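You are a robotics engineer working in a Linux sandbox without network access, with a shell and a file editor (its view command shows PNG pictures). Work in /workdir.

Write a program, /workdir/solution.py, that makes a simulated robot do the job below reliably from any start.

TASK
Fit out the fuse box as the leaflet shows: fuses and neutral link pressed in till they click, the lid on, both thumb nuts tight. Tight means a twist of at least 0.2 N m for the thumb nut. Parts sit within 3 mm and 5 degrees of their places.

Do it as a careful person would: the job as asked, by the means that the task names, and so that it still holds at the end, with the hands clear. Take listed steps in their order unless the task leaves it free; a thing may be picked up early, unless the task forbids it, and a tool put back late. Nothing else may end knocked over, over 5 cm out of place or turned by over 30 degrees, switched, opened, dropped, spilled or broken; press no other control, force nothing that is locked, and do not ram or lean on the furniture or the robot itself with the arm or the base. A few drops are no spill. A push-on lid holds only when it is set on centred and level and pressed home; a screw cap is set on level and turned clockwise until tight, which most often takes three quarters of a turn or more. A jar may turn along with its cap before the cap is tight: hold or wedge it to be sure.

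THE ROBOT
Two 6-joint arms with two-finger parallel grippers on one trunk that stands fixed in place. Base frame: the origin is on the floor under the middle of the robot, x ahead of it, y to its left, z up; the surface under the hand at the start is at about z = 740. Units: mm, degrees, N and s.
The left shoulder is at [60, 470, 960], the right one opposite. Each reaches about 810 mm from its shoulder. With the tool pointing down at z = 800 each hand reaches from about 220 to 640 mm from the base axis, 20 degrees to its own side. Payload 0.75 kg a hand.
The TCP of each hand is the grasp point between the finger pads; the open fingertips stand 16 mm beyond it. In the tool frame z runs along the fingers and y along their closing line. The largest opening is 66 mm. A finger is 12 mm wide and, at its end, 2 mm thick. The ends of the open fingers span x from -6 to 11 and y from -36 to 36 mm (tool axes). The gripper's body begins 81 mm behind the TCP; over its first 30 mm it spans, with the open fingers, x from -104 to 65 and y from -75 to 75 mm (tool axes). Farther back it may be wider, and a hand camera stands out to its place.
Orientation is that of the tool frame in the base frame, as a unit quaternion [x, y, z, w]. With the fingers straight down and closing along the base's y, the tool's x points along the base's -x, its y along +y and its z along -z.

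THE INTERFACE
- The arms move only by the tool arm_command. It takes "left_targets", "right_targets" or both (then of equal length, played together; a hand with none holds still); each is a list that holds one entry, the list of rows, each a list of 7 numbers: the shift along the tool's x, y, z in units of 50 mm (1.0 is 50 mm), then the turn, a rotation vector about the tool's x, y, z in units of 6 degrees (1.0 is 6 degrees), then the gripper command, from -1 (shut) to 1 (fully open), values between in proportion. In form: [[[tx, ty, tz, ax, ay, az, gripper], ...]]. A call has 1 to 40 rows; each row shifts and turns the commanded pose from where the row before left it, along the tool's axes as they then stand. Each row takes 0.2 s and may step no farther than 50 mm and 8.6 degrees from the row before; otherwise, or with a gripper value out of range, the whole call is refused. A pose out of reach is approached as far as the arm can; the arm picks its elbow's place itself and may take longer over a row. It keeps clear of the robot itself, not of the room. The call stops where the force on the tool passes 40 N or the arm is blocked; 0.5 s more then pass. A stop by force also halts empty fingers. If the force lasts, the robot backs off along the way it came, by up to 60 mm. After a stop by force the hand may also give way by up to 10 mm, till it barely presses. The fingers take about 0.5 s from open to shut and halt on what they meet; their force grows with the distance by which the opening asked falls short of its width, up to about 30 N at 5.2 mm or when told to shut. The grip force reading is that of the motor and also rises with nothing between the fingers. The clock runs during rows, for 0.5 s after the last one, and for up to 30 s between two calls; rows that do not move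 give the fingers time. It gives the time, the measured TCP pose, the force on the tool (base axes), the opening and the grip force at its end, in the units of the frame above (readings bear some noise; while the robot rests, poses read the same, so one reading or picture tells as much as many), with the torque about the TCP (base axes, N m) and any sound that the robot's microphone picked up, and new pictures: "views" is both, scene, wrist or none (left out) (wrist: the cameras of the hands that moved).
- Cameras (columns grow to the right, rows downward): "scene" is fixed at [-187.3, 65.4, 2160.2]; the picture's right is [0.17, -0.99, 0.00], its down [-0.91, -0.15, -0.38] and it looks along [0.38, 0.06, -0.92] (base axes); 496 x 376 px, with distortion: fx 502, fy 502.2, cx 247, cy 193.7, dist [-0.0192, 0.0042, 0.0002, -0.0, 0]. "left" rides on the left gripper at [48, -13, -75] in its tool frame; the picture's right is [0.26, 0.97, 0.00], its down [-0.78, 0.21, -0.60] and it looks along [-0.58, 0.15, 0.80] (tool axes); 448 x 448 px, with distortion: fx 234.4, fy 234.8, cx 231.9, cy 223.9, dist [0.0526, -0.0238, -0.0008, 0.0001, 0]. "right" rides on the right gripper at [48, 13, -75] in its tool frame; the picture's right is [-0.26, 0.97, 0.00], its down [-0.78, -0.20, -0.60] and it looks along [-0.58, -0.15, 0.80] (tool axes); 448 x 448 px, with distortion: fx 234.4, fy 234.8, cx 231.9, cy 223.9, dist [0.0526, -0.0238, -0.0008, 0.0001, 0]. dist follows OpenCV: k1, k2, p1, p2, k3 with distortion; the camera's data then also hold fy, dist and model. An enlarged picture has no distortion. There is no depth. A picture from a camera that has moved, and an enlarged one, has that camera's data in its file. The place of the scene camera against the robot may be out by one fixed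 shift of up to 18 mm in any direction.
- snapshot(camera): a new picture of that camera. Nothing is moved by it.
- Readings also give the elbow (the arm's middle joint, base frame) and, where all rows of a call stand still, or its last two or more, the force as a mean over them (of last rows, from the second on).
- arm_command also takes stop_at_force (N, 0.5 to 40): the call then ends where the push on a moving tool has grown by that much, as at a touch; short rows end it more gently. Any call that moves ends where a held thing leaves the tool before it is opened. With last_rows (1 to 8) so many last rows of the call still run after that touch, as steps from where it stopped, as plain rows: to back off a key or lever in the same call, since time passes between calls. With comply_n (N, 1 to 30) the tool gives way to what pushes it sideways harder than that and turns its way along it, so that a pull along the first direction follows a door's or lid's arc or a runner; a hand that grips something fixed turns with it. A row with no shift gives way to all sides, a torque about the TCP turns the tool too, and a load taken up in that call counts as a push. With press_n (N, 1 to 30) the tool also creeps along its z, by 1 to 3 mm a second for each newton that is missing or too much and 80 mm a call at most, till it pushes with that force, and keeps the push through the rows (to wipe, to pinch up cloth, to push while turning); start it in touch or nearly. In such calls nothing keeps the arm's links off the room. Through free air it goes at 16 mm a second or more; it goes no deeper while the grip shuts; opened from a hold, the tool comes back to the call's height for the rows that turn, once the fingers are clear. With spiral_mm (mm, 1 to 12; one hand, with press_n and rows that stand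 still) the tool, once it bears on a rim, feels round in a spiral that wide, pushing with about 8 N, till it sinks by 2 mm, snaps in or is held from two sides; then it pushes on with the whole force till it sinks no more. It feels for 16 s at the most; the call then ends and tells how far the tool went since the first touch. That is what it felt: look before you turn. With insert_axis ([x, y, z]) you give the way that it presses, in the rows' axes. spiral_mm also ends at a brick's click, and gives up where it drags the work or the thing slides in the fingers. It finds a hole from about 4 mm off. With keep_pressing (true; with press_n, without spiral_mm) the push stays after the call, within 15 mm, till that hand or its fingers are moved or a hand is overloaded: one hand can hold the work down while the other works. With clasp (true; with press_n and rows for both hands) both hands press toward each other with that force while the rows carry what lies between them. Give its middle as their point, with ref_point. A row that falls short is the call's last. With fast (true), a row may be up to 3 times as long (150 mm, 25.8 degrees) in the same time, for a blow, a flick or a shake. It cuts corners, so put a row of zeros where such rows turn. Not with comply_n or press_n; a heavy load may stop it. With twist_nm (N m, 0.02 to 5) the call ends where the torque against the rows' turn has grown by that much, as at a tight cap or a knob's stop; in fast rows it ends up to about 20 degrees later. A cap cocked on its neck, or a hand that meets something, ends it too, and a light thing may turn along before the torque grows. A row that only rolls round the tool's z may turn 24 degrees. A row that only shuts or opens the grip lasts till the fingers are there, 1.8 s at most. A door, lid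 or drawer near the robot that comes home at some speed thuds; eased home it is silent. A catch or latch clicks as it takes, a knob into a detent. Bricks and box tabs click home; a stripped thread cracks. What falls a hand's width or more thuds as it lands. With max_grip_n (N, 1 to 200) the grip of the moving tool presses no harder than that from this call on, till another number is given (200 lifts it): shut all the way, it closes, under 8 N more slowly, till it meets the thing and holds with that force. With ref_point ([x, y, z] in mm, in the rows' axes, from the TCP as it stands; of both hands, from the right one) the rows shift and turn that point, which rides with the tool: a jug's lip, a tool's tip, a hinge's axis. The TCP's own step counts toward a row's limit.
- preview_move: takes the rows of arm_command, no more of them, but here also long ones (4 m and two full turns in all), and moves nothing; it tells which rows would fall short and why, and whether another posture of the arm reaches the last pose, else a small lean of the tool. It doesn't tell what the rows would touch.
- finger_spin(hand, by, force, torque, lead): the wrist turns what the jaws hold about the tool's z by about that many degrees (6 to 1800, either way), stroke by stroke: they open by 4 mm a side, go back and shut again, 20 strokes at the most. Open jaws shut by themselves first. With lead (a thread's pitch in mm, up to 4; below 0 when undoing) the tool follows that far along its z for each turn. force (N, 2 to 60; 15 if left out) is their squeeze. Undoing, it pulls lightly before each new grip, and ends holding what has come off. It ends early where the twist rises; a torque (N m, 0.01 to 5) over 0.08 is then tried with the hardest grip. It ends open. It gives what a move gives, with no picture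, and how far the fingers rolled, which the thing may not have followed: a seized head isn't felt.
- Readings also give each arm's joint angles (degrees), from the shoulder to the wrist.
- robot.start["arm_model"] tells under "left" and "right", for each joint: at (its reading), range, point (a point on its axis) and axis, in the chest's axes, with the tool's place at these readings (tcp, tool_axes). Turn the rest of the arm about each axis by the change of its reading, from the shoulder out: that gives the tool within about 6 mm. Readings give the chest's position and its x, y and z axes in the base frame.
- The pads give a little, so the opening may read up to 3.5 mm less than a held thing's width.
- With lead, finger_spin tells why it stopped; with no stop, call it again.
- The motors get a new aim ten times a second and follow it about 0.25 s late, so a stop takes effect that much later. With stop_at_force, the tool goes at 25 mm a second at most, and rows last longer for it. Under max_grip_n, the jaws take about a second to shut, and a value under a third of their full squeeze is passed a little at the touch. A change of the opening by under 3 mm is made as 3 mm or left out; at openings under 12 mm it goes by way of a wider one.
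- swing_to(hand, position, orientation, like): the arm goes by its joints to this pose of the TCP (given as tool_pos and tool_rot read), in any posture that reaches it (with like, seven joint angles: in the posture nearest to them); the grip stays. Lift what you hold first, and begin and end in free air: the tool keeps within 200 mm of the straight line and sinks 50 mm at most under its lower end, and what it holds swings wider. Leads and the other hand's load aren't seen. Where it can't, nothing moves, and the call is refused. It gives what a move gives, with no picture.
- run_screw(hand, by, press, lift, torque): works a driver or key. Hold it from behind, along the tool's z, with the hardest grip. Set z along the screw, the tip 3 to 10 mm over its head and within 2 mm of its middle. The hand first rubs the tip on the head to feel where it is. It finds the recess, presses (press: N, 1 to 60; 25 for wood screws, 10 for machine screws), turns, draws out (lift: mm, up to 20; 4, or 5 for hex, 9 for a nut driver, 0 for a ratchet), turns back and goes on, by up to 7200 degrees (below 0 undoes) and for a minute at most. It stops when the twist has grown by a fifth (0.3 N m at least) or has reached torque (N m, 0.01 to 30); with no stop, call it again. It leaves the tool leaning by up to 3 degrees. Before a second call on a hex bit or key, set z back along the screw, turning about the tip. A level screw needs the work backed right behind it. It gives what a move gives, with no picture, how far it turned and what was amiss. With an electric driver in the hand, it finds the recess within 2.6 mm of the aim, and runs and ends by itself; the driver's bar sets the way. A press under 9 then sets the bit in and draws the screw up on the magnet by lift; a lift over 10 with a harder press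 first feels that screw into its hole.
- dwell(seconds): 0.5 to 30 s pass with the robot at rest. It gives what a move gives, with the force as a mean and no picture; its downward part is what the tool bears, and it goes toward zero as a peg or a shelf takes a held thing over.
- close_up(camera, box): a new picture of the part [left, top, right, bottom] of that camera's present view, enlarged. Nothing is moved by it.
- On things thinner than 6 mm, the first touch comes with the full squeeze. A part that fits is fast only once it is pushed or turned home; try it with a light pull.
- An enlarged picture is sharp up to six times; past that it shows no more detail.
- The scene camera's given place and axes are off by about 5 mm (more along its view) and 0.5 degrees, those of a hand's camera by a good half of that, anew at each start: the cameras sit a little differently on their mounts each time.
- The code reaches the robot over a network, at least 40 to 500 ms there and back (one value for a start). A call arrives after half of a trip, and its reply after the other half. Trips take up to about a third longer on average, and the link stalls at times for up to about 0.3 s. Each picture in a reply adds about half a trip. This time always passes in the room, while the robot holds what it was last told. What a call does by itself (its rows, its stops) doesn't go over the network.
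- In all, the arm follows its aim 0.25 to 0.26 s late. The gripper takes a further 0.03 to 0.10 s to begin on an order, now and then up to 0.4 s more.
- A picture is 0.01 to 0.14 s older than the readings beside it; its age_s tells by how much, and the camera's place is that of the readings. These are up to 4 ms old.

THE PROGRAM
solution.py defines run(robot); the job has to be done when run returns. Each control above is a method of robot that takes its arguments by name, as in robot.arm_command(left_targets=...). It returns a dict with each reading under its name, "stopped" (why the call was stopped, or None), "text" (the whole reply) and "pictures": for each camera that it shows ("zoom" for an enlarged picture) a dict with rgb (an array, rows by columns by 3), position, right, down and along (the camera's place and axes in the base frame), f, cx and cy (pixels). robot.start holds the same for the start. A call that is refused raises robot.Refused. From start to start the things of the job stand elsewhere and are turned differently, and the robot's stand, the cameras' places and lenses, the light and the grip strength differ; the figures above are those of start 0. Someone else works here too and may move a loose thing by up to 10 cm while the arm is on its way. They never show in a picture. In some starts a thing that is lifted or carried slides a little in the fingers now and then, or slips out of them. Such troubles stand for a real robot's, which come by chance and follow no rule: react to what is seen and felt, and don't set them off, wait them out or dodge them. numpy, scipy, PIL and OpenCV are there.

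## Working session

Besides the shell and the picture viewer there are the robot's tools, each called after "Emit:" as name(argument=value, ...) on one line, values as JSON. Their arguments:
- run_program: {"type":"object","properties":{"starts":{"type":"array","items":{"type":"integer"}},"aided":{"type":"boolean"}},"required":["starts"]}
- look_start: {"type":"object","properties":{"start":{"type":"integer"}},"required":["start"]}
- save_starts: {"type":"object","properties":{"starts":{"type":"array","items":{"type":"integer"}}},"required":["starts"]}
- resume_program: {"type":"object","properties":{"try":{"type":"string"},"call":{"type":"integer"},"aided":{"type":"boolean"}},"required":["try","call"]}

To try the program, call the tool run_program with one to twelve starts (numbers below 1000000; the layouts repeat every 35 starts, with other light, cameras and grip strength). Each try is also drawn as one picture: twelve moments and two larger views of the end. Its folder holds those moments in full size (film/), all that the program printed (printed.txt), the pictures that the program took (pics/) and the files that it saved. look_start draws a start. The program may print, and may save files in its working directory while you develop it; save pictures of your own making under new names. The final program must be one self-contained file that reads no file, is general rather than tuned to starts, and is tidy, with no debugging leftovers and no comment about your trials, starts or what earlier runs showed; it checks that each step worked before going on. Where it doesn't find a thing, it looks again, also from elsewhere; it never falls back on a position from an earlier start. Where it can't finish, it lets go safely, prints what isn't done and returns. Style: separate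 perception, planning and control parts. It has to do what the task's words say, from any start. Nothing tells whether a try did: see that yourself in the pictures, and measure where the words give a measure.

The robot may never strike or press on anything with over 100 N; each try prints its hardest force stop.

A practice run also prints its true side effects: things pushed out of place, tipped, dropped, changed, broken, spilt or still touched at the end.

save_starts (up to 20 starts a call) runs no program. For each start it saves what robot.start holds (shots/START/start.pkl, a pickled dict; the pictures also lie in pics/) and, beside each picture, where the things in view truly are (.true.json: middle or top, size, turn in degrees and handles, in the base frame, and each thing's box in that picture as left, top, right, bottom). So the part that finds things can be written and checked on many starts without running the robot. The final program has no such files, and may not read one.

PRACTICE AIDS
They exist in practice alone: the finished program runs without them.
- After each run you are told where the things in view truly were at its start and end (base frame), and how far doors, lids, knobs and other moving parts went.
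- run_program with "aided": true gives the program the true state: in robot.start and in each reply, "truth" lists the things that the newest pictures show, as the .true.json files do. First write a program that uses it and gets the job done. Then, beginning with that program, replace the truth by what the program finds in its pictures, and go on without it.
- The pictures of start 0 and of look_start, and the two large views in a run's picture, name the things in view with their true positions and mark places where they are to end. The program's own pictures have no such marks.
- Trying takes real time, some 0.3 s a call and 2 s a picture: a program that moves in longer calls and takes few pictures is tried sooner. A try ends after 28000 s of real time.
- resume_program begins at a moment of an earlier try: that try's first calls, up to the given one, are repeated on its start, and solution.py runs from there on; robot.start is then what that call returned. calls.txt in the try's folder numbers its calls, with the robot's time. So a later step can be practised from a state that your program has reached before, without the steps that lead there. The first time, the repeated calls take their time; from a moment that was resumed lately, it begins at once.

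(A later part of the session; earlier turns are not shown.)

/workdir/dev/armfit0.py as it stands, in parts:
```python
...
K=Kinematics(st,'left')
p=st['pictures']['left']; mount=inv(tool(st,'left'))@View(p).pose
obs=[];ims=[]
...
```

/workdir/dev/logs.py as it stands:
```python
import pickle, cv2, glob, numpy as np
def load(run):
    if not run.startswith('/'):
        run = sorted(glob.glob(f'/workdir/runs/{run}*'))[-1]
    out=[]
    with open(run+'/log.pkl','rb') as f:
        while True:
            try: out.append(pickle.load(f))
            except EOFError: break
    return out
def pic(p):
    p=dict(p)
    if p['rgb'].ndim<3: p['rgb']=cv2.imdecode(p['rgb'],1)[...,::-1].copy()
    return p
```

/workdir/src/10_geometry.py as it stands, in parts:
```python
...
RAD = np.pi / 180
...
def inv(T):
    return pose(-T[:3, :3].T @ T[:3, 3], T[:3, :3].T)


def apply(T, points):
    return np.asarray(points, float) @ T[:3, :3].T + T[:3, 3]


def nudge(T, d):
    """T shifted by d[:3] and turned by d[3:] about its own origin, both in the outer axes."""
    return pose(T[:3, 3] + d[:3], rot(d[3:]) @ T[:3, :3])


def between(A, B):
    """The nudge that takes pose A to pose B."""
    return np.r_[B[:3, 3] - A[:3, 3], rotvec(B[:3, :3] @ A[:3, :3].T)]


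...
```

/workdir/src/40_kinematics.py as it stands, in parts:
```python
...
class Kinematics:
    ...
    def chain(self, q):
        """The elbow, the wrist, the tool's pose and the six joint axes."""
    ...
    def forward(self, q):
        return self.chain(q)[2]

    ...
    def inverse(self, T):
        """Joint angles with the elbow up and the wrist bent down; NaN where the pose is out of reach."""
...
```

```bash
cd /workdir/dev; sed -i "s/p=st\['pictures'\]\['left'\]/p=pic(st['pictures']['left'])/" armfit0.py; (python3 armfit0.py 006_start1 > ../tmp/o1.txt &  python3 armfit0.py 006_start2 > ../tmp/o2.txt; wait); cat ../tmp/o1.txt; head -58 ../tmp/o2.txt
```

```text
box [421.4  112.7  736.85] [0.12 0.26 0.02] 0.7207751931573119
6 snapshot 0.71 900 [-0.81 10.2  -4.67 -0.96 -0.52 -0.75] [ 42.94  25.17  75.56   0.12  80.52 -60.63]
8 snapshot 0.68 900 [-0.67 10.83 -5.2  -0.92 -0.83 -0.66] [ 36.05  24.28  70.5    5.88  84.45 -64.01]
10 snapshot 0.7 900 [-2.6  10.13 -5.8  -1.04 -0.91 -0.49] [ 42.15  35.57  66.12  11.29  81.85 -76.4 ]
12 snapshot 0.68 900 [-0.34  6.01 -3.98 -0.56 -0.52 -0.68] [ 44.32  25.86  55.39   0.22 101.4  -77.01]
14 snapshot 0.68 900 [-0.16  8.79 -4.34 -0.74 -0.57 -0.73] [ 40.61  28.42  51.37  -0.6  100.99 -79.93]
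16 snapshot 0.69 900 [-0.89  7.27 -4.32 -0.99 -0.14 -0.91] [ 53.4   30.73  57.26 -10.17  93.86 -89.69]
18 snapshot 0.71 900 [ 0.04  6.67 -3.21 -0.99  0.1  -0.94] [  56.56   26.55   68.38  -16.53   89.18 -108.49]
20 snapshot 0.7 900 [-1.11  7.45 -3.85 -1.   -0.65 -0.77] [  46.48   26.56   82.06    0.75   68.61 -114.89]
22 snapshot 0.68 900 [ 0.54  6.17 -0.71 -0.62 -0.77 -0.73] [  42.51    1.23   90.95    1.65   75.44 -101.96]
24 snapshot 0.68 900 [ 0.42  9.8  -3.94 -0.62 -1.08 -0.53] [ 31.04  13.84  90.43  14.18  68.05 -90.86]
26 snapshot 0.71 900 [-1.17  6.85 -2.39 -0.94 -0.34 -0.97] [ 55.68  10.52  93.09 -10.93  67.47 -72.83]
28 snapshot 0.72 900 [-1.59  7.13 -1.94 -1.22  0.14 -0.99] [ 63.34  15.35  93.28 -18.96  63.94 -78.07]
30 snapshot 0.72 900 [-1.04  6.27 -1.31 -1.07 -0.2  -1.  ] [  56.     15.32   98.52  -14.95   48.56 -106.63]
32 snapshot 0.67 900 [-4.04  2.77  0.28 -0.84  0.2  -1.1 ] [  67.38    0.68  114.4   -28.16   49.01 -137.07]
34 snapshot 0.67 900 [-5.43  3.83 -2.7  -0.8   0.65 -1.16] [  72.61   13.55  111.11  -45.71   58.53 -130.6 ]
36 snapshot 0.67 900 [-5.99  3.47 -1.91 -0.52  0.94 -1.18] [  79.6     4.94  123.58  -56.99   54.27 -102.  ]
38 snapshot 0.64 900 [-2.48  3.99  1.63 -0.68 -0.02 -1.3 ] [ 64.44 -10.93 125.24 -31.86  41.72 -94.45]
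40 snapshot 0.65 900 [-1.75  7.68 -1.25 -1.06  0.06 -1.35] [ 58.41   3.83 123.53 -32.49  30.58 -39.62]
42 snapshot 0.63 900 [-1.51  7.21  0.43 -1.01  0.24 -1.46] [ 62.71 -13.5  134.5  -38.62  33.09 -30.66]
44 snapshot 0.64 900 [-1.56  6.35 -0.88 -0.79  0.48 -1.3 ] [ 74.81  -0.6  104.21 -29.58  74.75 -44.14]
46 snapshot 0.64 900 [-2.66  7.59 -1.74 -0.86 -0.06 -1.08] [ 63.49   2.71  96.15 -18.2   72.44  -5.99]
48 snapshot 0.63 900 [-2.77  6.97 -0.83 -0.64 -0.34 -0.84] [54.19  2.53 92.06 -7.47 82.26  4.52]
50 snapshot 0.67 900 [-4.67  9.94 -4.19 -1.   -0.64 -0.83] [50.76 18.22 83.59 -4.03 72.11 10.23]
52 snapshot 0.65 900 [-4.67  9.83 -3.72 -1.11 -0.37 -0.86] [51.72 23.97 71.74 -7.28 85.84 24.82]
54 snapshot 0.68 900 [-7.49 10.89 -5.43 -1.24 -0.69 -0.88] [51.75 36.02 64.04 -7.34 79.47 39.05]
56 snapshot 0.69 900 [-6.42 10.19 -4.74 -1.06 -0.72 -0.69] [46.31 33.48 59.73  0.28 88.52 43.82]
58 snapshot 0.7 900 [-7.35 11.16 -5.58 -1.32 -0.69 -0.64] [52.14 39.68 49.4  -0.02 92.15 28.93]
60 snapshot 0.69 900 [-6.37 11.45 -5.92 -1.29 -0.68 -0.73] [52.3  39.65 51.85 -3.33 94.49  2.18]
62 snapshot 0.64 900 [-6.67  9.68 -4.8  -1.14 -0.53 -0.93] [ 57.78  29.35  52.   -11.59  98.58  54.56]
64 snapshot 0.61 900 [-6.66  7.75 -4.34 -1.01 -0.56 -0.74] [55.12 23.65 61.81 -2.16 97.47 64.6 ]
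66 snapshot 0.68 900 [-6.41  7.01 -3.78 -0.91 -0.79 -0.64] [47.84 23.65 62.54  0.71 92.07 91.56]
68 snapshot 0.71 900 [-7.37  8.1  -3.07 -1.19 -0.78 -0.78] [47.8  31.71 64.56  2.92 84.41 97.55]
70 snapshot 0.69 900 [-5.72  6.23 -2.86 -1.21 -0.55 -0.72] [ 51.02  35.62  56.36   1.36  90.38 148.3 ]
72 snapshot 0.64 900 [-8.68  5.92 -3.65 -1.19 -0.03 -1.08] [ 69.12  34.4   57.44 -18.96  96.86 143.1 ]
74 snapshot 0.68 900 [-5.43  7.28 -3.74 -1.05 -0.7  -0.55] [ 47.16  43.6   39.83   4.32 100.28 134.72]
76 snapshot 0.7 900 [-2.54  5.7  -1.59 -0.12 -1.3  -0.17] [ 30.    21.13  92.59  34.49  64.47 137.37]
78 snapshot 0.67 900 [-8.49  4.87 -2.45 -1.04 -0.31 -1.  ] [ 61.51  12.03 105.83 -26.95  49.01 140.06]
80 snapshot 0.64 900 [-9.27  6.14 -2.52 -1.05 -0.13 -1.12] [ 75.28  -3.72 107.99 -25.88  72.15 103.93]
82 snapshot 0.65 900 [-6.95 11.27 -4.11 -1.31  0.33 -1.4 ] [ 74.98  24.81  88.54 -35.5   74.26  37.49]
84 snapshot 0.69 900 [-2.93 11.34 -4.57 -1.38 -0.23 -1.03] [ 57.32  25.26  82.36 -16.59  73.99 -32.38]
86 snapshot 0.71 900 [-2.3   9.6  -3.32 -1.29  0.39 -1.18] [ 67.15  33.34  73.25 -28.26  79.97 -59.99]
88 snapshot 0.67 900 [-1.99  3.31 -0.42 -0.   -0.51 -0.43] [39.81 13.32 72.69  6.99 96.61 24.64]
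90 snapshot 0.68 900 [-5.43  5.45 -2.47 -0.4  -1.05 -0.35] [38.33 11.36 83.51 14.17 79.26 64.69]
92 snapshot 0.63 900 [-3.81  6.99 -0.43 -0.23 -1.19 -0.2 ] [ 33.22  -9.19 110.31  21.38  64.01  41.53]
96 arm_command 0.7 900 [-7.48 10.5  -5.62 -1.03 -0.99 -0.69] [41.66 41.22 53.5  -0.09 86.23 41.74]
97 arm_command 0.69 900 [-7.38 10.65 -5.71 -1.06 -0.95 -0.7 ] [41.34 43.02 52.58 -0.12 86.74 41.23]
98 arm_command 0.7 900 [-7.51 10.39 -5.91 -1.   -1.03 -0.7 ] [41.37 41.14 53.79 -0.12 85.99 41.29]
99 arm_command 0.71 900 [-7.71 10.59 -5.75 -1.05 -1.02 -0.7 ] [41.63 42.82 53.15 -0.12 86.44 41.97]
100 arm_command 0.7 900 [-7.63 10.82 -5.55 -1.09 -1.02 -0.71] [41.64 42.8  53.15 -0.13 86.5  41.35]
101 arm_command 0.71 900 [-7.8  10.64 -5.61 -1.04 -1.02 -0.72] [41.63 42.8  53.08 -0.12 86.51 41.85]
102 arm_command 0.7 900 [-7.57 10.38 -5.52 -1.01 -1.02 -0.67] [41.35 41.09 53.71  0.11 86.01 41.37]
103 arm_command 0.7 900 [-7.36 10.78 -5.58 -1.05 -1.01 -0.7 ] [41.23 43.07 52.57 -0.08 86.92 41.72]
106 arm_command 0.7 476 [-8.61 10.02 -5.34 -1.2  -1.23 -0.71] [45.46 35.57 90.28 -0.12 54.68 45.72]
109 arm_command 0.71 479 [-8.78 10.19 -5.14 -1.21 -1.23 -0.68] [45.46 35.57 90.37 -0.13 54.43 45.7 ]
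110 arm_command 0.7 477 [-8.8  10.16 -5.23 -1.21 -1.25 -0.69] [45.45 35.55 90.4  -0.13 54.41 45.7 ]
117 arm_command 0.7 860 [-8.31 10.33 -5.25 -1.23 -1.16 -0.72] [45.45 27.12 85.53 -0.13 68.93 45.66]
box [419.71 186.22 733.43] [-0.05  0.34 -0.27] 0.7103316287278069
6 snapshot 0.68 900 [ -6.54 -12.46  -8.08  -1.71  -1.71   0.41] [ 24.94  13.04  84.36   6.68  81.76 -75.77]
8 snapshot 0.72 900 [ -8.23 -12.65  -8.26  -2.08  -1.65   0.19] [ 32.57  13.74  92.31   0.49  74.43 -71.28]
10 snapshot 0.73 900 [ -9.32 -11.51  -8.45  -1.83  -1.97   0.78] [ 32.62  24.03  85.43  11.21  75.76 -87.03]
12 snapshot 0.7 900 [ -5.17 -12.89  -7.59  -1.97  -1.39   0.02] [ 34.17  11.51  76.31   0.1   94.48 -87.29]
14 snapshot 0.68 900 [ -4.61 -12.53  -8.03  -1.83  -1.54  -0.02] [ 30.5   14.73  72.35  -0.41  93.44 -89.98]
16 snapshot 0.69 900 [ -5.75 -11.44  -7.07  -2.61  -0.99  -0.38] [ 45.33  14.86  82.05 -10.67  83.71 -96.01]
18 snapshot 0.73 900 [ -7.83 -13.5   -5.83  -2.33  -1.07  -0.31] [ 45.34  -3.52 110.1   -9.21  62.59 -83.27]
20 snapshot 0.72 900 [ -7.43 -12.24  -5.62  -2.9   -0.08  -0.56] [ 55.38   0.53 112.81 -18.92  56.71 -84.11]
22 snapshot 0.73 900 [ -6.05 -12.2   -3.62  -2.55  -1.13  -0.2 ] [  46.08    1.23  115.96  -10.82   41.92 -118.13]
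24 snapshot 0.72 900 [ -5.62 -11.59  -6.    -1.93  -1.88   0.36] [  36.75   15.15  100.42    1.57   62.09 -125.  ]
26 snapshot 0.68 900 [ -3.43 -11.59  -4.44  -1.61  -1.8    0.27] [  28.4    -9.29  102.02    4.82   75.74 -116.3 ]
28 snapshot 0.69 900 [ -6.08 -10.19  -7.06  -1.01  -2.11   0.92] [  18.17    6.38  100.59   16.29   68.23 -104.7 ]
30 snapshot 0.72 900 [-10.02 -12.07  -8.06  -2.92   0.41  -1.01] [ 61.29  16.92  99.56 -30.18  68.27 -60.06]
32 snapshot 0.67 900 [ -9.6  -14.11  -7.26  -2.63   0.53  -1.28] [ 68.34 -17.42 121.18 -29.11  71.43 -50.14]
34 snapshot 0.67 900 [-10.66 -16.4   -7.97  -2.95  -0.51  -0.88] [ 54.33 -13.02 113.38 -16.54  68.25 -14.78]
36 snapshot 0.69 900 [-10.47 -16.95  -8.12  -2.94  -1.44  -0.04] [ 41.08   5.02 102.07  -3.27  66.08   0.82]
38 snapshot 0.68 900 [-10.18 -17.69  -8.43  -3.06  -1.35  -0.28] [42.84  9.63 92.7  -7.5  78.36 16.78]
40 snapshot 0.72 900 [-10.49 -18.2   -7.61  -3.13  -1.33   0.17] [44.26 22.05 78.74 -0.65 80.3  21.01]
42 snapshot 0.71 900 [ -7.8  -19.46  -7.13  -2.75  -1.66   0.23] [37.33 18.78 81.89  0.66 80.5  34.83]
44 snapshot 0.63 900 [ -7.84 -16.71  -4.97  -3.69  -1.37  -0.07] [46.45  6.88 85.26 -1.81 89.72 56.57]
46 snapshot 0.65 900 [ -8.04 -17.42  -5.98  -3.58  -1.04  -0.71] [ 50.35   9.19  80.12 -11.41  88.5   49.6 ]
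48 snapshot 0.71 900 [ -3.81 -17.72  -4.13  -3.16  -1.87   0.13] [38.61  9.06 83.41  0.99 85.87 82.03]
50 snapshot 0.71 900 [ -4.33 -18.88  -4.32  -2.85  -1.93   0.39] [38.82 17.87 86.68  2.99 76.64 88.38]
52 snapshot 0.68 900 [ -2.51 -17.67  -3.88  -2.66  -1.92   0.27] [ 43.24  19.51  82.37   1.48  80.59 139.97]
54 snapshot 0.71 900 [ -2.78 -17.05  -4.76  -2.27  -2.37  -0.04] [ 35.38  23.04  83.99  -4.67  79.28 146.68]
56 snapshot 0.65 900 [ -3.13 -17.9   -4.58  -2.63  -2.17   0.33] [ 39.39  25.3   71.18   4.06  87.84 125.98]
58 snapshot 0.69 900 [ -5.95 -20.64  -3.68  -3.16  -0.5   -1.27] [ 60.84  24.76  71.94 -24.1   90.64 129.52]
60 snapshot 0.67 900 [ -5.08 -19.86  -5.85  -2.73  -1.57  -0.98] [ 51.77  36.01  54.84 -16.36 100.55 141.95]
62 snapshot 0.64 900 [ -3.34 -17.76  -5.75  -2.58  -2.23  -0.29] [ 38.86  35.4   46.54  -3.32 107.92 128.35]
64 snapshot 0.71 900 [ -0.13 -11.82  -5.44  -0.22  -2.58   2.05] [ 17.57  14.41 102.51  34.67  68.48 125.32]
66 snapshot 0.68 900 [ -1.27 -14.35  -1.35  -1.68  -2.48   0.79] [ 31.61   5.05 112.44   8.02  51.67 149.72]
68 snapshot 0.71 900 [ -4.56 -17.    -5.03  -2.42  -2.4    1.05] [25.93  1.07 97.08 15.42 79.3  52.59]
70 snapshot 0.65 900 [ -3.75 -16.12  -3.99  -1.54  -2.34   1.5 ] [ 14.4  -16.92 117.63  25.55  71.92  22.84]
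72 snapshot 0.67 900 [-15.75 -16.57 -10.92  -3.04   0.91  -1.51] [ 70.37   8.76 112.89 -38.27  65.45  39.22]
74 snapshot 0.71 900 [-12.03 -16.39  -9.31  -2.96  -1.29  -0.04] [44.72 22.42 80.97 -4.22 82.76 -4.91]
76 snapshot 0.67 900 [ -7.66 -11.8   -9.77  -2.9   -1.09  -0.04] [ 40.17  29.87  46.6   -2.21 115.6  -38.19]
78 snapshot 0.67 900 [-11.41 -12.   -10.    -3.13  -0.07  -0.93] [ 61.69  40.52  54.5  -24.4  111.53 -22.16]
80 snapshot 0.69 900 [ -6.27 -11.79  -6.63  -2.59  -0.4   -1.19] [ 58.02  33.    58.13 -26.19  99.09 -96.33]
82 snapshot 0.64 900 [ -9.02 -16.62  -6.27  -2.28   0.71  -1.62] [  82.26   33.2    77.78  -39.36   96.33 -136.71]
84 snapshot 0.69 900 [ -9.99 -16.25  -3.76  -2.45   1.    -1.42] [  66.97    0.24  130.06  -49.79   52.11 -129.79]
86 snapshot 0.69 900 [-10.77 -14.78  -5.09  -1.79   1.67  -1.52] [  74.83  -12.04  142.63  -60.13   49.68 -102.07]
88 snapshot 0.68 900 [ -7.54 -15.24  -0.91  -2.81  -0.57  -0.87] [  58.6   -15.61  131.92  -25.71   44.76 -146.77]
90 snapshot 0.68 900 [-10.17 -14.19  -5.99  -2.65  -0.41  -0.74] [ 45.52  -9.44 138.07 -23.69  23.73 -58.53]
92 snapshot 0.67 900 [ -9.77 -13.97  -5.57  -2.6   -0.73  -0.96] [ 46.01 -31.19 147.32 -21.38  29.65 -59.63]
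96 arm_command 0.71 900 [ -8.03 -19.37  -7.94  -2.58  -1.92   0.21] [32.63 27.41 77.41 -0.21 76.38 32.7 ]
97 arm_command 0.71 900 [ -8.56 -19.65  -8.23  -2.48  -2.07   0.25] [32.41 28.85 76.63 -0.18 76.93 32.31]
98 arm_command 0.72 900 [ -8.22 -19.36  -7.93  -2.49  -1.95   0.25] [32.43 27.62 77.5  -0.17 76.17 32.32]
99 arm_command 0.71 900 [ -8.65 -19.09  -7.89  -2.57  -2.08   0.25] [32.23 29.03 76.53 -0.15 76.86 32.54]
100 arm_command 0.72 900 [ -8.42 -19.29  -8.01  -2.53  -2.01   0.24] [32.37 28.77 76.93 -0.15 76.39 32.27]
101 arm_command 0.71 900 [ -8.58 -19.2   -8.08  -2.54  -2.07   0.23] [32.39 28.76 76.86 -0.13 76.51 32.8 ]
102 arm_command 0.71 900 [ -8.49 -19.39  -7.98  -2.51  -2.04   0.24] [32.46 27.23 77.47  0.05 76.05 32.45]
103 arm_command 0.71 900 [ -8.69 -18.71  -8.07  -2.6   -2.07   0.24] [32.38 29.17 76.18 -0.15 77.07 32.51]
106 arm_command 0.73 547 [-10.45 -19.27  -7.25  -2.6   -2.31   0.46] [ 35.62  25.66 107.73  -0.1   47.08  35.8 ]
109 arm_command 0.74 513 [-10.19 -18.92  -7.76  -2.56  -2.3    0.54] [ 35.48  26.01 108.06  -0.42  46.84  35.8 ]
110 arm_command 0.73 522 [-10.35 -19.28  -7.61  -2.58  -2.26   0.47] [ 35.5   26.01 108.    -0.41  46.87  35.81]
117 arm_command 0.73 900 [ -9.49 -19.26  -7.39  -2.7   -2.1    0.31] [ 35.48  15.15 101.62  -0.39  65.    35.84]
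```

```bash
cd /workdir/dev; cat > armfit1.py <<'EOF'
from core import *
from scipy.optimize import least_squares
def torques(K,q):
    # gravity torque per joint for masses at elbow, wrist, and hand
    elbow,wrist,T,axes=K.chain(q)
    hand=apply(T,[-10,0,-110]); g=np.array([0,0,-9.81e-3])
    pts=[K.shoulder,K.shoulder,elbow,wrist,wrist,wrist]
    masses=[((K.shoulder*.3+elbow*.7),0.8,1),((elbow+wrist)/2,0.75,2),(hand,0.9,5)]
    return np.array([sum(axes[j]@np.cross(p-pts[j],m*g) for p,m,last in masses if j<=last) for j in range(6)])
for run in ('006_start1','006_start2'):
    B,mount,obs=pickle.load(open(f'/workdir/tmp/{run}.pkl','rb')); st=load(run)[0][3]; K=Kinematics(st,'left')
    obs=[o for o in obs if o['name']=='snapshot']
    for o in obs:
        o['T']=o['cam']@inv(mount); o['q']=K.inverse(o['T']); o['tau']=torques(K,o['q']); o['true']=inv(o['fit'])
    print(run,'tau',np.mean([o['tau'] for o in obs],0),np.std([o['tau'] for o in obs],0))
    def model(x,o,opts):
        x=list(x); take=lambda n:np.array([x.pop(0) for _ in range(n)])
        box=nudge(B,take(6)); M=nudge(mount,take(6)); dq=take(6)
        if 'sag' in opts: dq=dq+take(6)*o['tau']
        if 'gain' in opts: dq=dq+take(6)*o['q']/100
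        if 'sin' in opts: dq=dq+take(6)*np.sin(o['q']*RAD)+take(6)*np.cos(o['q']*RAD)
        if 'sin2' in opts: dq=dq+take(6)*np.sin(2*o['q']*RAD)+take(6)*np.cos(2*o['q']*RAD)
        if 'sign' in opts: dq=dq+take(6)*np.tanh(o['tau']/0.05)
        K.upper,K.fore,K.hand=L0+(take(3) if 'len' in opts else 0)
        T=K.forward(o['q']+dq)
        return box,T@M
    L0=np.array([K.upper,K.fore,K.hand])
    for opts in ([],['sag'],['gain'],['len'],['sag','len'],['sag','sign'],['sag','gain'],['sin'],['sag','sin','len'],['sag','sin2','len']):
        n=18+sum(dict(sag=6,gain=6,sin=12,sin2=12,sign=6,len=3)[k] for k in opts)
        sig=np.r_[20,20,10,1,1,1,3,3,3,.4,.4,.4,np.full(n-12,2.)]
        def res(x,raw=False):
            out=[]
            for o in obs:
                box,C=model(x,o,opts); P=inv(C)@box; d=between(P,o['fit'])
                # express error at the TCP, world axes
                e=between(C@inv(mount),box@o['true']@inv(mount))
                out.append(e if raw else e/np.array([.4,.4,.4,.1,.1,.1]))
            return np.array(out) if raw else np.r_[np.ravel(out),x/sig]
        s=least_squares(res,np.zeros(n),method='lm')
        r=res(s.x,True); print(opts,'rms',np.sqrt((r**2).mean(0)),'cost',round(s.cost))
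        print('    box',s.x[:6],'mount',s.x[6:12],'\n    dq',s.x[12:18],'rest',s.x[18:])
    K.upper,K.fore,K.hand=L0
EOF
python3 armfit1.py
```

```text
006_start1 tau [ 0.    6.89  3.67  0.08  0.04 -0.  ] [0.   1.48 0.19 0.18 0.12 0.02]
[] rms [0.54 1.02 0.63 0.23 0.13 0.08] cost 411
    box [  9.44 -15.38   3.18  -0.5   -0.49   0.13] mount [ 2.33  0.81  2.44  0.05 -0.11 -0.  ] 
    dq [ 0.14  0.41 -0.9   0.11 -1.32 -0.44] rest []
['sag'] rms [0.57 0.98 0.62 0.21 0.14 0.08] cost 388
    box [ 10.32 -16.91   3.92  -0.63  -0.59   0.15] mount [ 2.34  0.75  2.61  0.05 -0.1  -0.01] 
    dq [ 0.17  0.79 -1.08  0.12 -1.3  -0.38] rest [ 0.   -0.04 -0.02 -0.21  0.06  1.72]
['gain'] rms [0.59 0.88 0.64 0.19 0.14 0.08] cost 353
    box [ 12.   -17.57   4.94  -0.68  -0.64   0.25] mount [ 2.5   0.78  0.03  0.05 -0.12 -0.01] 
    dq [ 0.63  1.02 -1.31  0.12 -1.7  -0.39] rest [-1.12 -0.87 -0.09  0.49  0.24 -0.01]
['len'] rms [0.57 0.92 0.61 0.23 0.13 0.08] cost 387
    box [  8.41 -14.54   2.08  -0.48  -0.47   0.14] mount [ 2.42  0.79  0.8   0.05 -0.11 -0.01] 
    dq [ 0.16  0.49 -0.92  0.11 -1.35 -0.41] rest [-2.1  -0.13  0.35]
['sag', 'len'] rms [0.58 0.92 0.62 0.22 0.14 0.08] cost 379
    box [  8.59 -14.91   1.48  -0.48  -0.46   0.14] mount [ 2.37  0.77  1.09  0.05 -0.12 -0.01] 
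    dq [ 0.17  0.64 -0.96  0.12 -1.36 -0.39] rest [ 0.   -0.01 -0.01 -0.01  0.32  1.66 -1.97 -0.14  0.48]
['sag', 'sign'] rms [0.58 0.98 0.62 0.21 0.14 0.08] cost 386
    box [ 10.34 -16.95   4.04  -0.64  -0.6    0.15] mount [ 2.35  0.75  2.59  0.05 -0.1  -0.01] 
    dq [ 0.17  0.4  -0.53  0.12 -1.3  -0.38] rest [ 0.   -0.04 -0.03 -0.23 -0.13 -0.38  0.    0.4  -0.53  0.    0.03  0.14]
['sag', 'gain'] rms [0.58 0.89 0.64 0.19 0.14 0.07] cost 349
    box [ 11.54 -16.93   2.75  -0.53  -0.51   0.25] mount [ 2.44  0.79  0.41  0.05 -0.14 -0.01] 
    dq [ 0.64  1.05 -1.2   0.12 -1.85 -0.39] rest [ 0.    0.02 -0.02  0.41  0.28  1.35 -1.16 -1.06 -0.06  0.71  0.39 -0.02]
['sin'] rms [0.56 0.87 0.63 0.19 0.14 0.09] cost 345
    box [ 11.92 -17.06   3.88  -0.62  -0.57   0.3 ] mount [ 2.5   0.77  0.34  0.05 -0.11 -0.01] 
    dq [ 0.85  0.73 -1.15 -0.39 -1.99 -0.38] rest [-1.09 -0.43 -0.23  0.12  0.5  -0.   -0.02  0.35  0.04  0.53  0.02 -0.  ]
['sag', 'sin', 'len'] rms [0.54 0.81 0.59 0.2  0.13 0.07] cost 324
    box [ 11.8  -16.73  -1.34  -0.41  -0.37   0.28] mount [ 2.42  0.81  0.88  0.05 -0.15 -0.01] 
    dq [ 0.79 -0.29 -0.93 -0.36 -2.44 -0.41] rest [ 0.    0.14  0.11  0.51  0.38  1.66 -1.11 -0.93 -0.61  0.28  0.79 -0.02  0.09  0.7   0.06  0.51  0.19  0.03 -1.28  2.16  0.39]
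['sag', 'sin2', 'len'] rms [0.55 0.81 0.58 0.21 0.13 0.07] cost 325
    box [ 10.58 -16.64  -2.15  -0.36  -0.34   0.17] mount [ 2.43  0.8   0.99  0.05 -0.14 -0.01] 
    dq [ 0.31 -0.04 -1.59 -0.04 -1.82 -0.41] rest [ 0.    0.15  0.17  0.37  0.31  1.38 -0.15 -0.36 -0.05  0.06  0.1   0.02  0.39  0.42  0.2   0.18 -0.22  0.01 -1.85  1.73  0.44]
006_start2 tau [ 0.    5.95  3.59  0.07  0.   -0.  ] [0.   1.68 0.23 0.19 0.16 0.02]
[] rms [0.59 0.64 0.38 0.15 0.15 0.06] cost 228
    box [11.22  9.31  3.53  0.21 -0.27 -0.22] mount [ 2.17 -2.88  0.7   0.46  0.03  0.03] 
    dq [ 0.27  0.24  0.05  0.56 -3.3   0.08] rest []
['sag'] rms [0.58 0.64 0.37 0.14 0.15 0.05] cost 224
    box [11.43  9.32  4.    0.21 -0.31 -0.22] mount [ 2.22 -2.89  0.59  0.46  0.04  0.03] 
    dq [ 0.27  0.24  0.33  0.55 -3.28  0.08] rest [ 0.   -0.   -0.09 -0.02 -0.07  1.2 ]
['gain'] rms [0.58 0.62 0.36 0.14 0.15 0.05] cost 220
    box [12.35  8.6   4.1   0.16 -0.35 -0.2 ] mount [ 2.19 -2.87  0.54  0.46  0.03  0.03] 
    dq [ 0.36  0.35 -0.35  0.56 -3.43  0.09] rest [-0.26  0.    0.21  0.18  0.17  0.02]
['len'] rms [0.58 0.64 0.37 0.15 0.15 0.06] cost 228
    box [11.4   9.16  3.25  0.21 -0.27 -0.22] mount [ 2.17 -2.88  0.61  0.46  0.03  0.03] 
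    dq [ 0.27  0.24  0.06  0.56 -3.31  0.08] rest [-0.01  0.25  0.27]
['sag', 'len'] rms [0.58 0.64 0.38 0.14 0.15 0.05] cost 223
    box [11.42  9.33  4.46  0.19 -0.32 -0.22] mount [ 2.22 -2.89  0.32  0.46  0.05  0.03] 
    dq [ 0.27  0.27  0.35  0.54 -3.27  0.08] rest [ 0.   -0.01 -0.1  -0.04 -0.1   1.19  0.1  -0.24  0.14]
['sag', 'sign'] rms [0.58 0.64 0.37 0.14 0.15 0.05] cost 223
    box [11.45  9.27  4.12  0.2  -0.31 -0.22] mount [ 2.21 -2.88  0.57  0.46  0.04  0.03] 
    dq [ 0.27  0.12  0.17  0.55 -3.28  0.08] rest [ 0.   -0.   -0.09 -0.12 -0.1   0.66  0.    0.12  0.17  0.02  0.01  0.04]
['sag', 'gain'] rms [0.56 0.64 0.36 0.13 0.15 0.04] cost 213
    box [12.65  8.38  5.2   0.1  -0.43 -0.19] mount [ 2.2  -2.87  0.03  0.46  0.03  0.03] 
    dq [ 0.4   0.53 -0.37  0.55 -3.35  0.11] rest [ 0.   -0.05  0.03  0.31 -0.3   0.86 -0.33  0.4   0.14  0.61  0.03  0.01]
['sin'] rms [0.57 0.62 0.36 0.14 0.15 0.06] cost 215
    box [12.29  9.04  3.23  0.21 -0.29 -0.16] mount [ 2.21 -2.87  0.64  0.46  0.04  0.03] 
    dq [ 0.52  0.45 -0.07  0.15 -3.26  0.09] rest [-0.36 -0.01 -0.06 -0.04 -0.05  0.02 -0.1  -0.03 -0.12  0.42 -0.14 -0.01]
['sag', 'sin', 'len'] rms [0.54 0.64 0.36 0.13 0.15 0.04] cost 207
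    box [12.39  9.18  2.87  0.18 -0.33 -0.14] mount [ 2.22 -2.87 -0.01  0.46  0.03  0.03] 
    dq [ 0.64  0.55 -0.49  0.18 -3.33  0.1 ] rest [ 0.   -0.06  0.15  0.34 -0.32  1.22 -0.51  0.47 -0.15  0.22 -0.07  0.   -0.16  0.11 -0.15  0.39 -0.03  0.01 -1.02  0.3  -0.01]
['sag', 'sin2', 'len'] rms [0.54 0.64 0.35 0.14 0.15 0.04] cost 208
    box [12.26  8.6   3.08  0.18 -0.32 -0.2 ] mount [ 2.24 -2.88  0.08  0.46  0.04  0.03] 
    dq [ 0.36  0.74 -0.43  0.42 -3.4   0.1 ] rest [ 0.   -0.07  0.12  0.23 -0.35  1.26 -0.13  0.24 -0.03  0.08  0.01 -0.    0.14 -0.03  0.05  0.15  0.03 -0.   -0.53  0.53  0.04]
```

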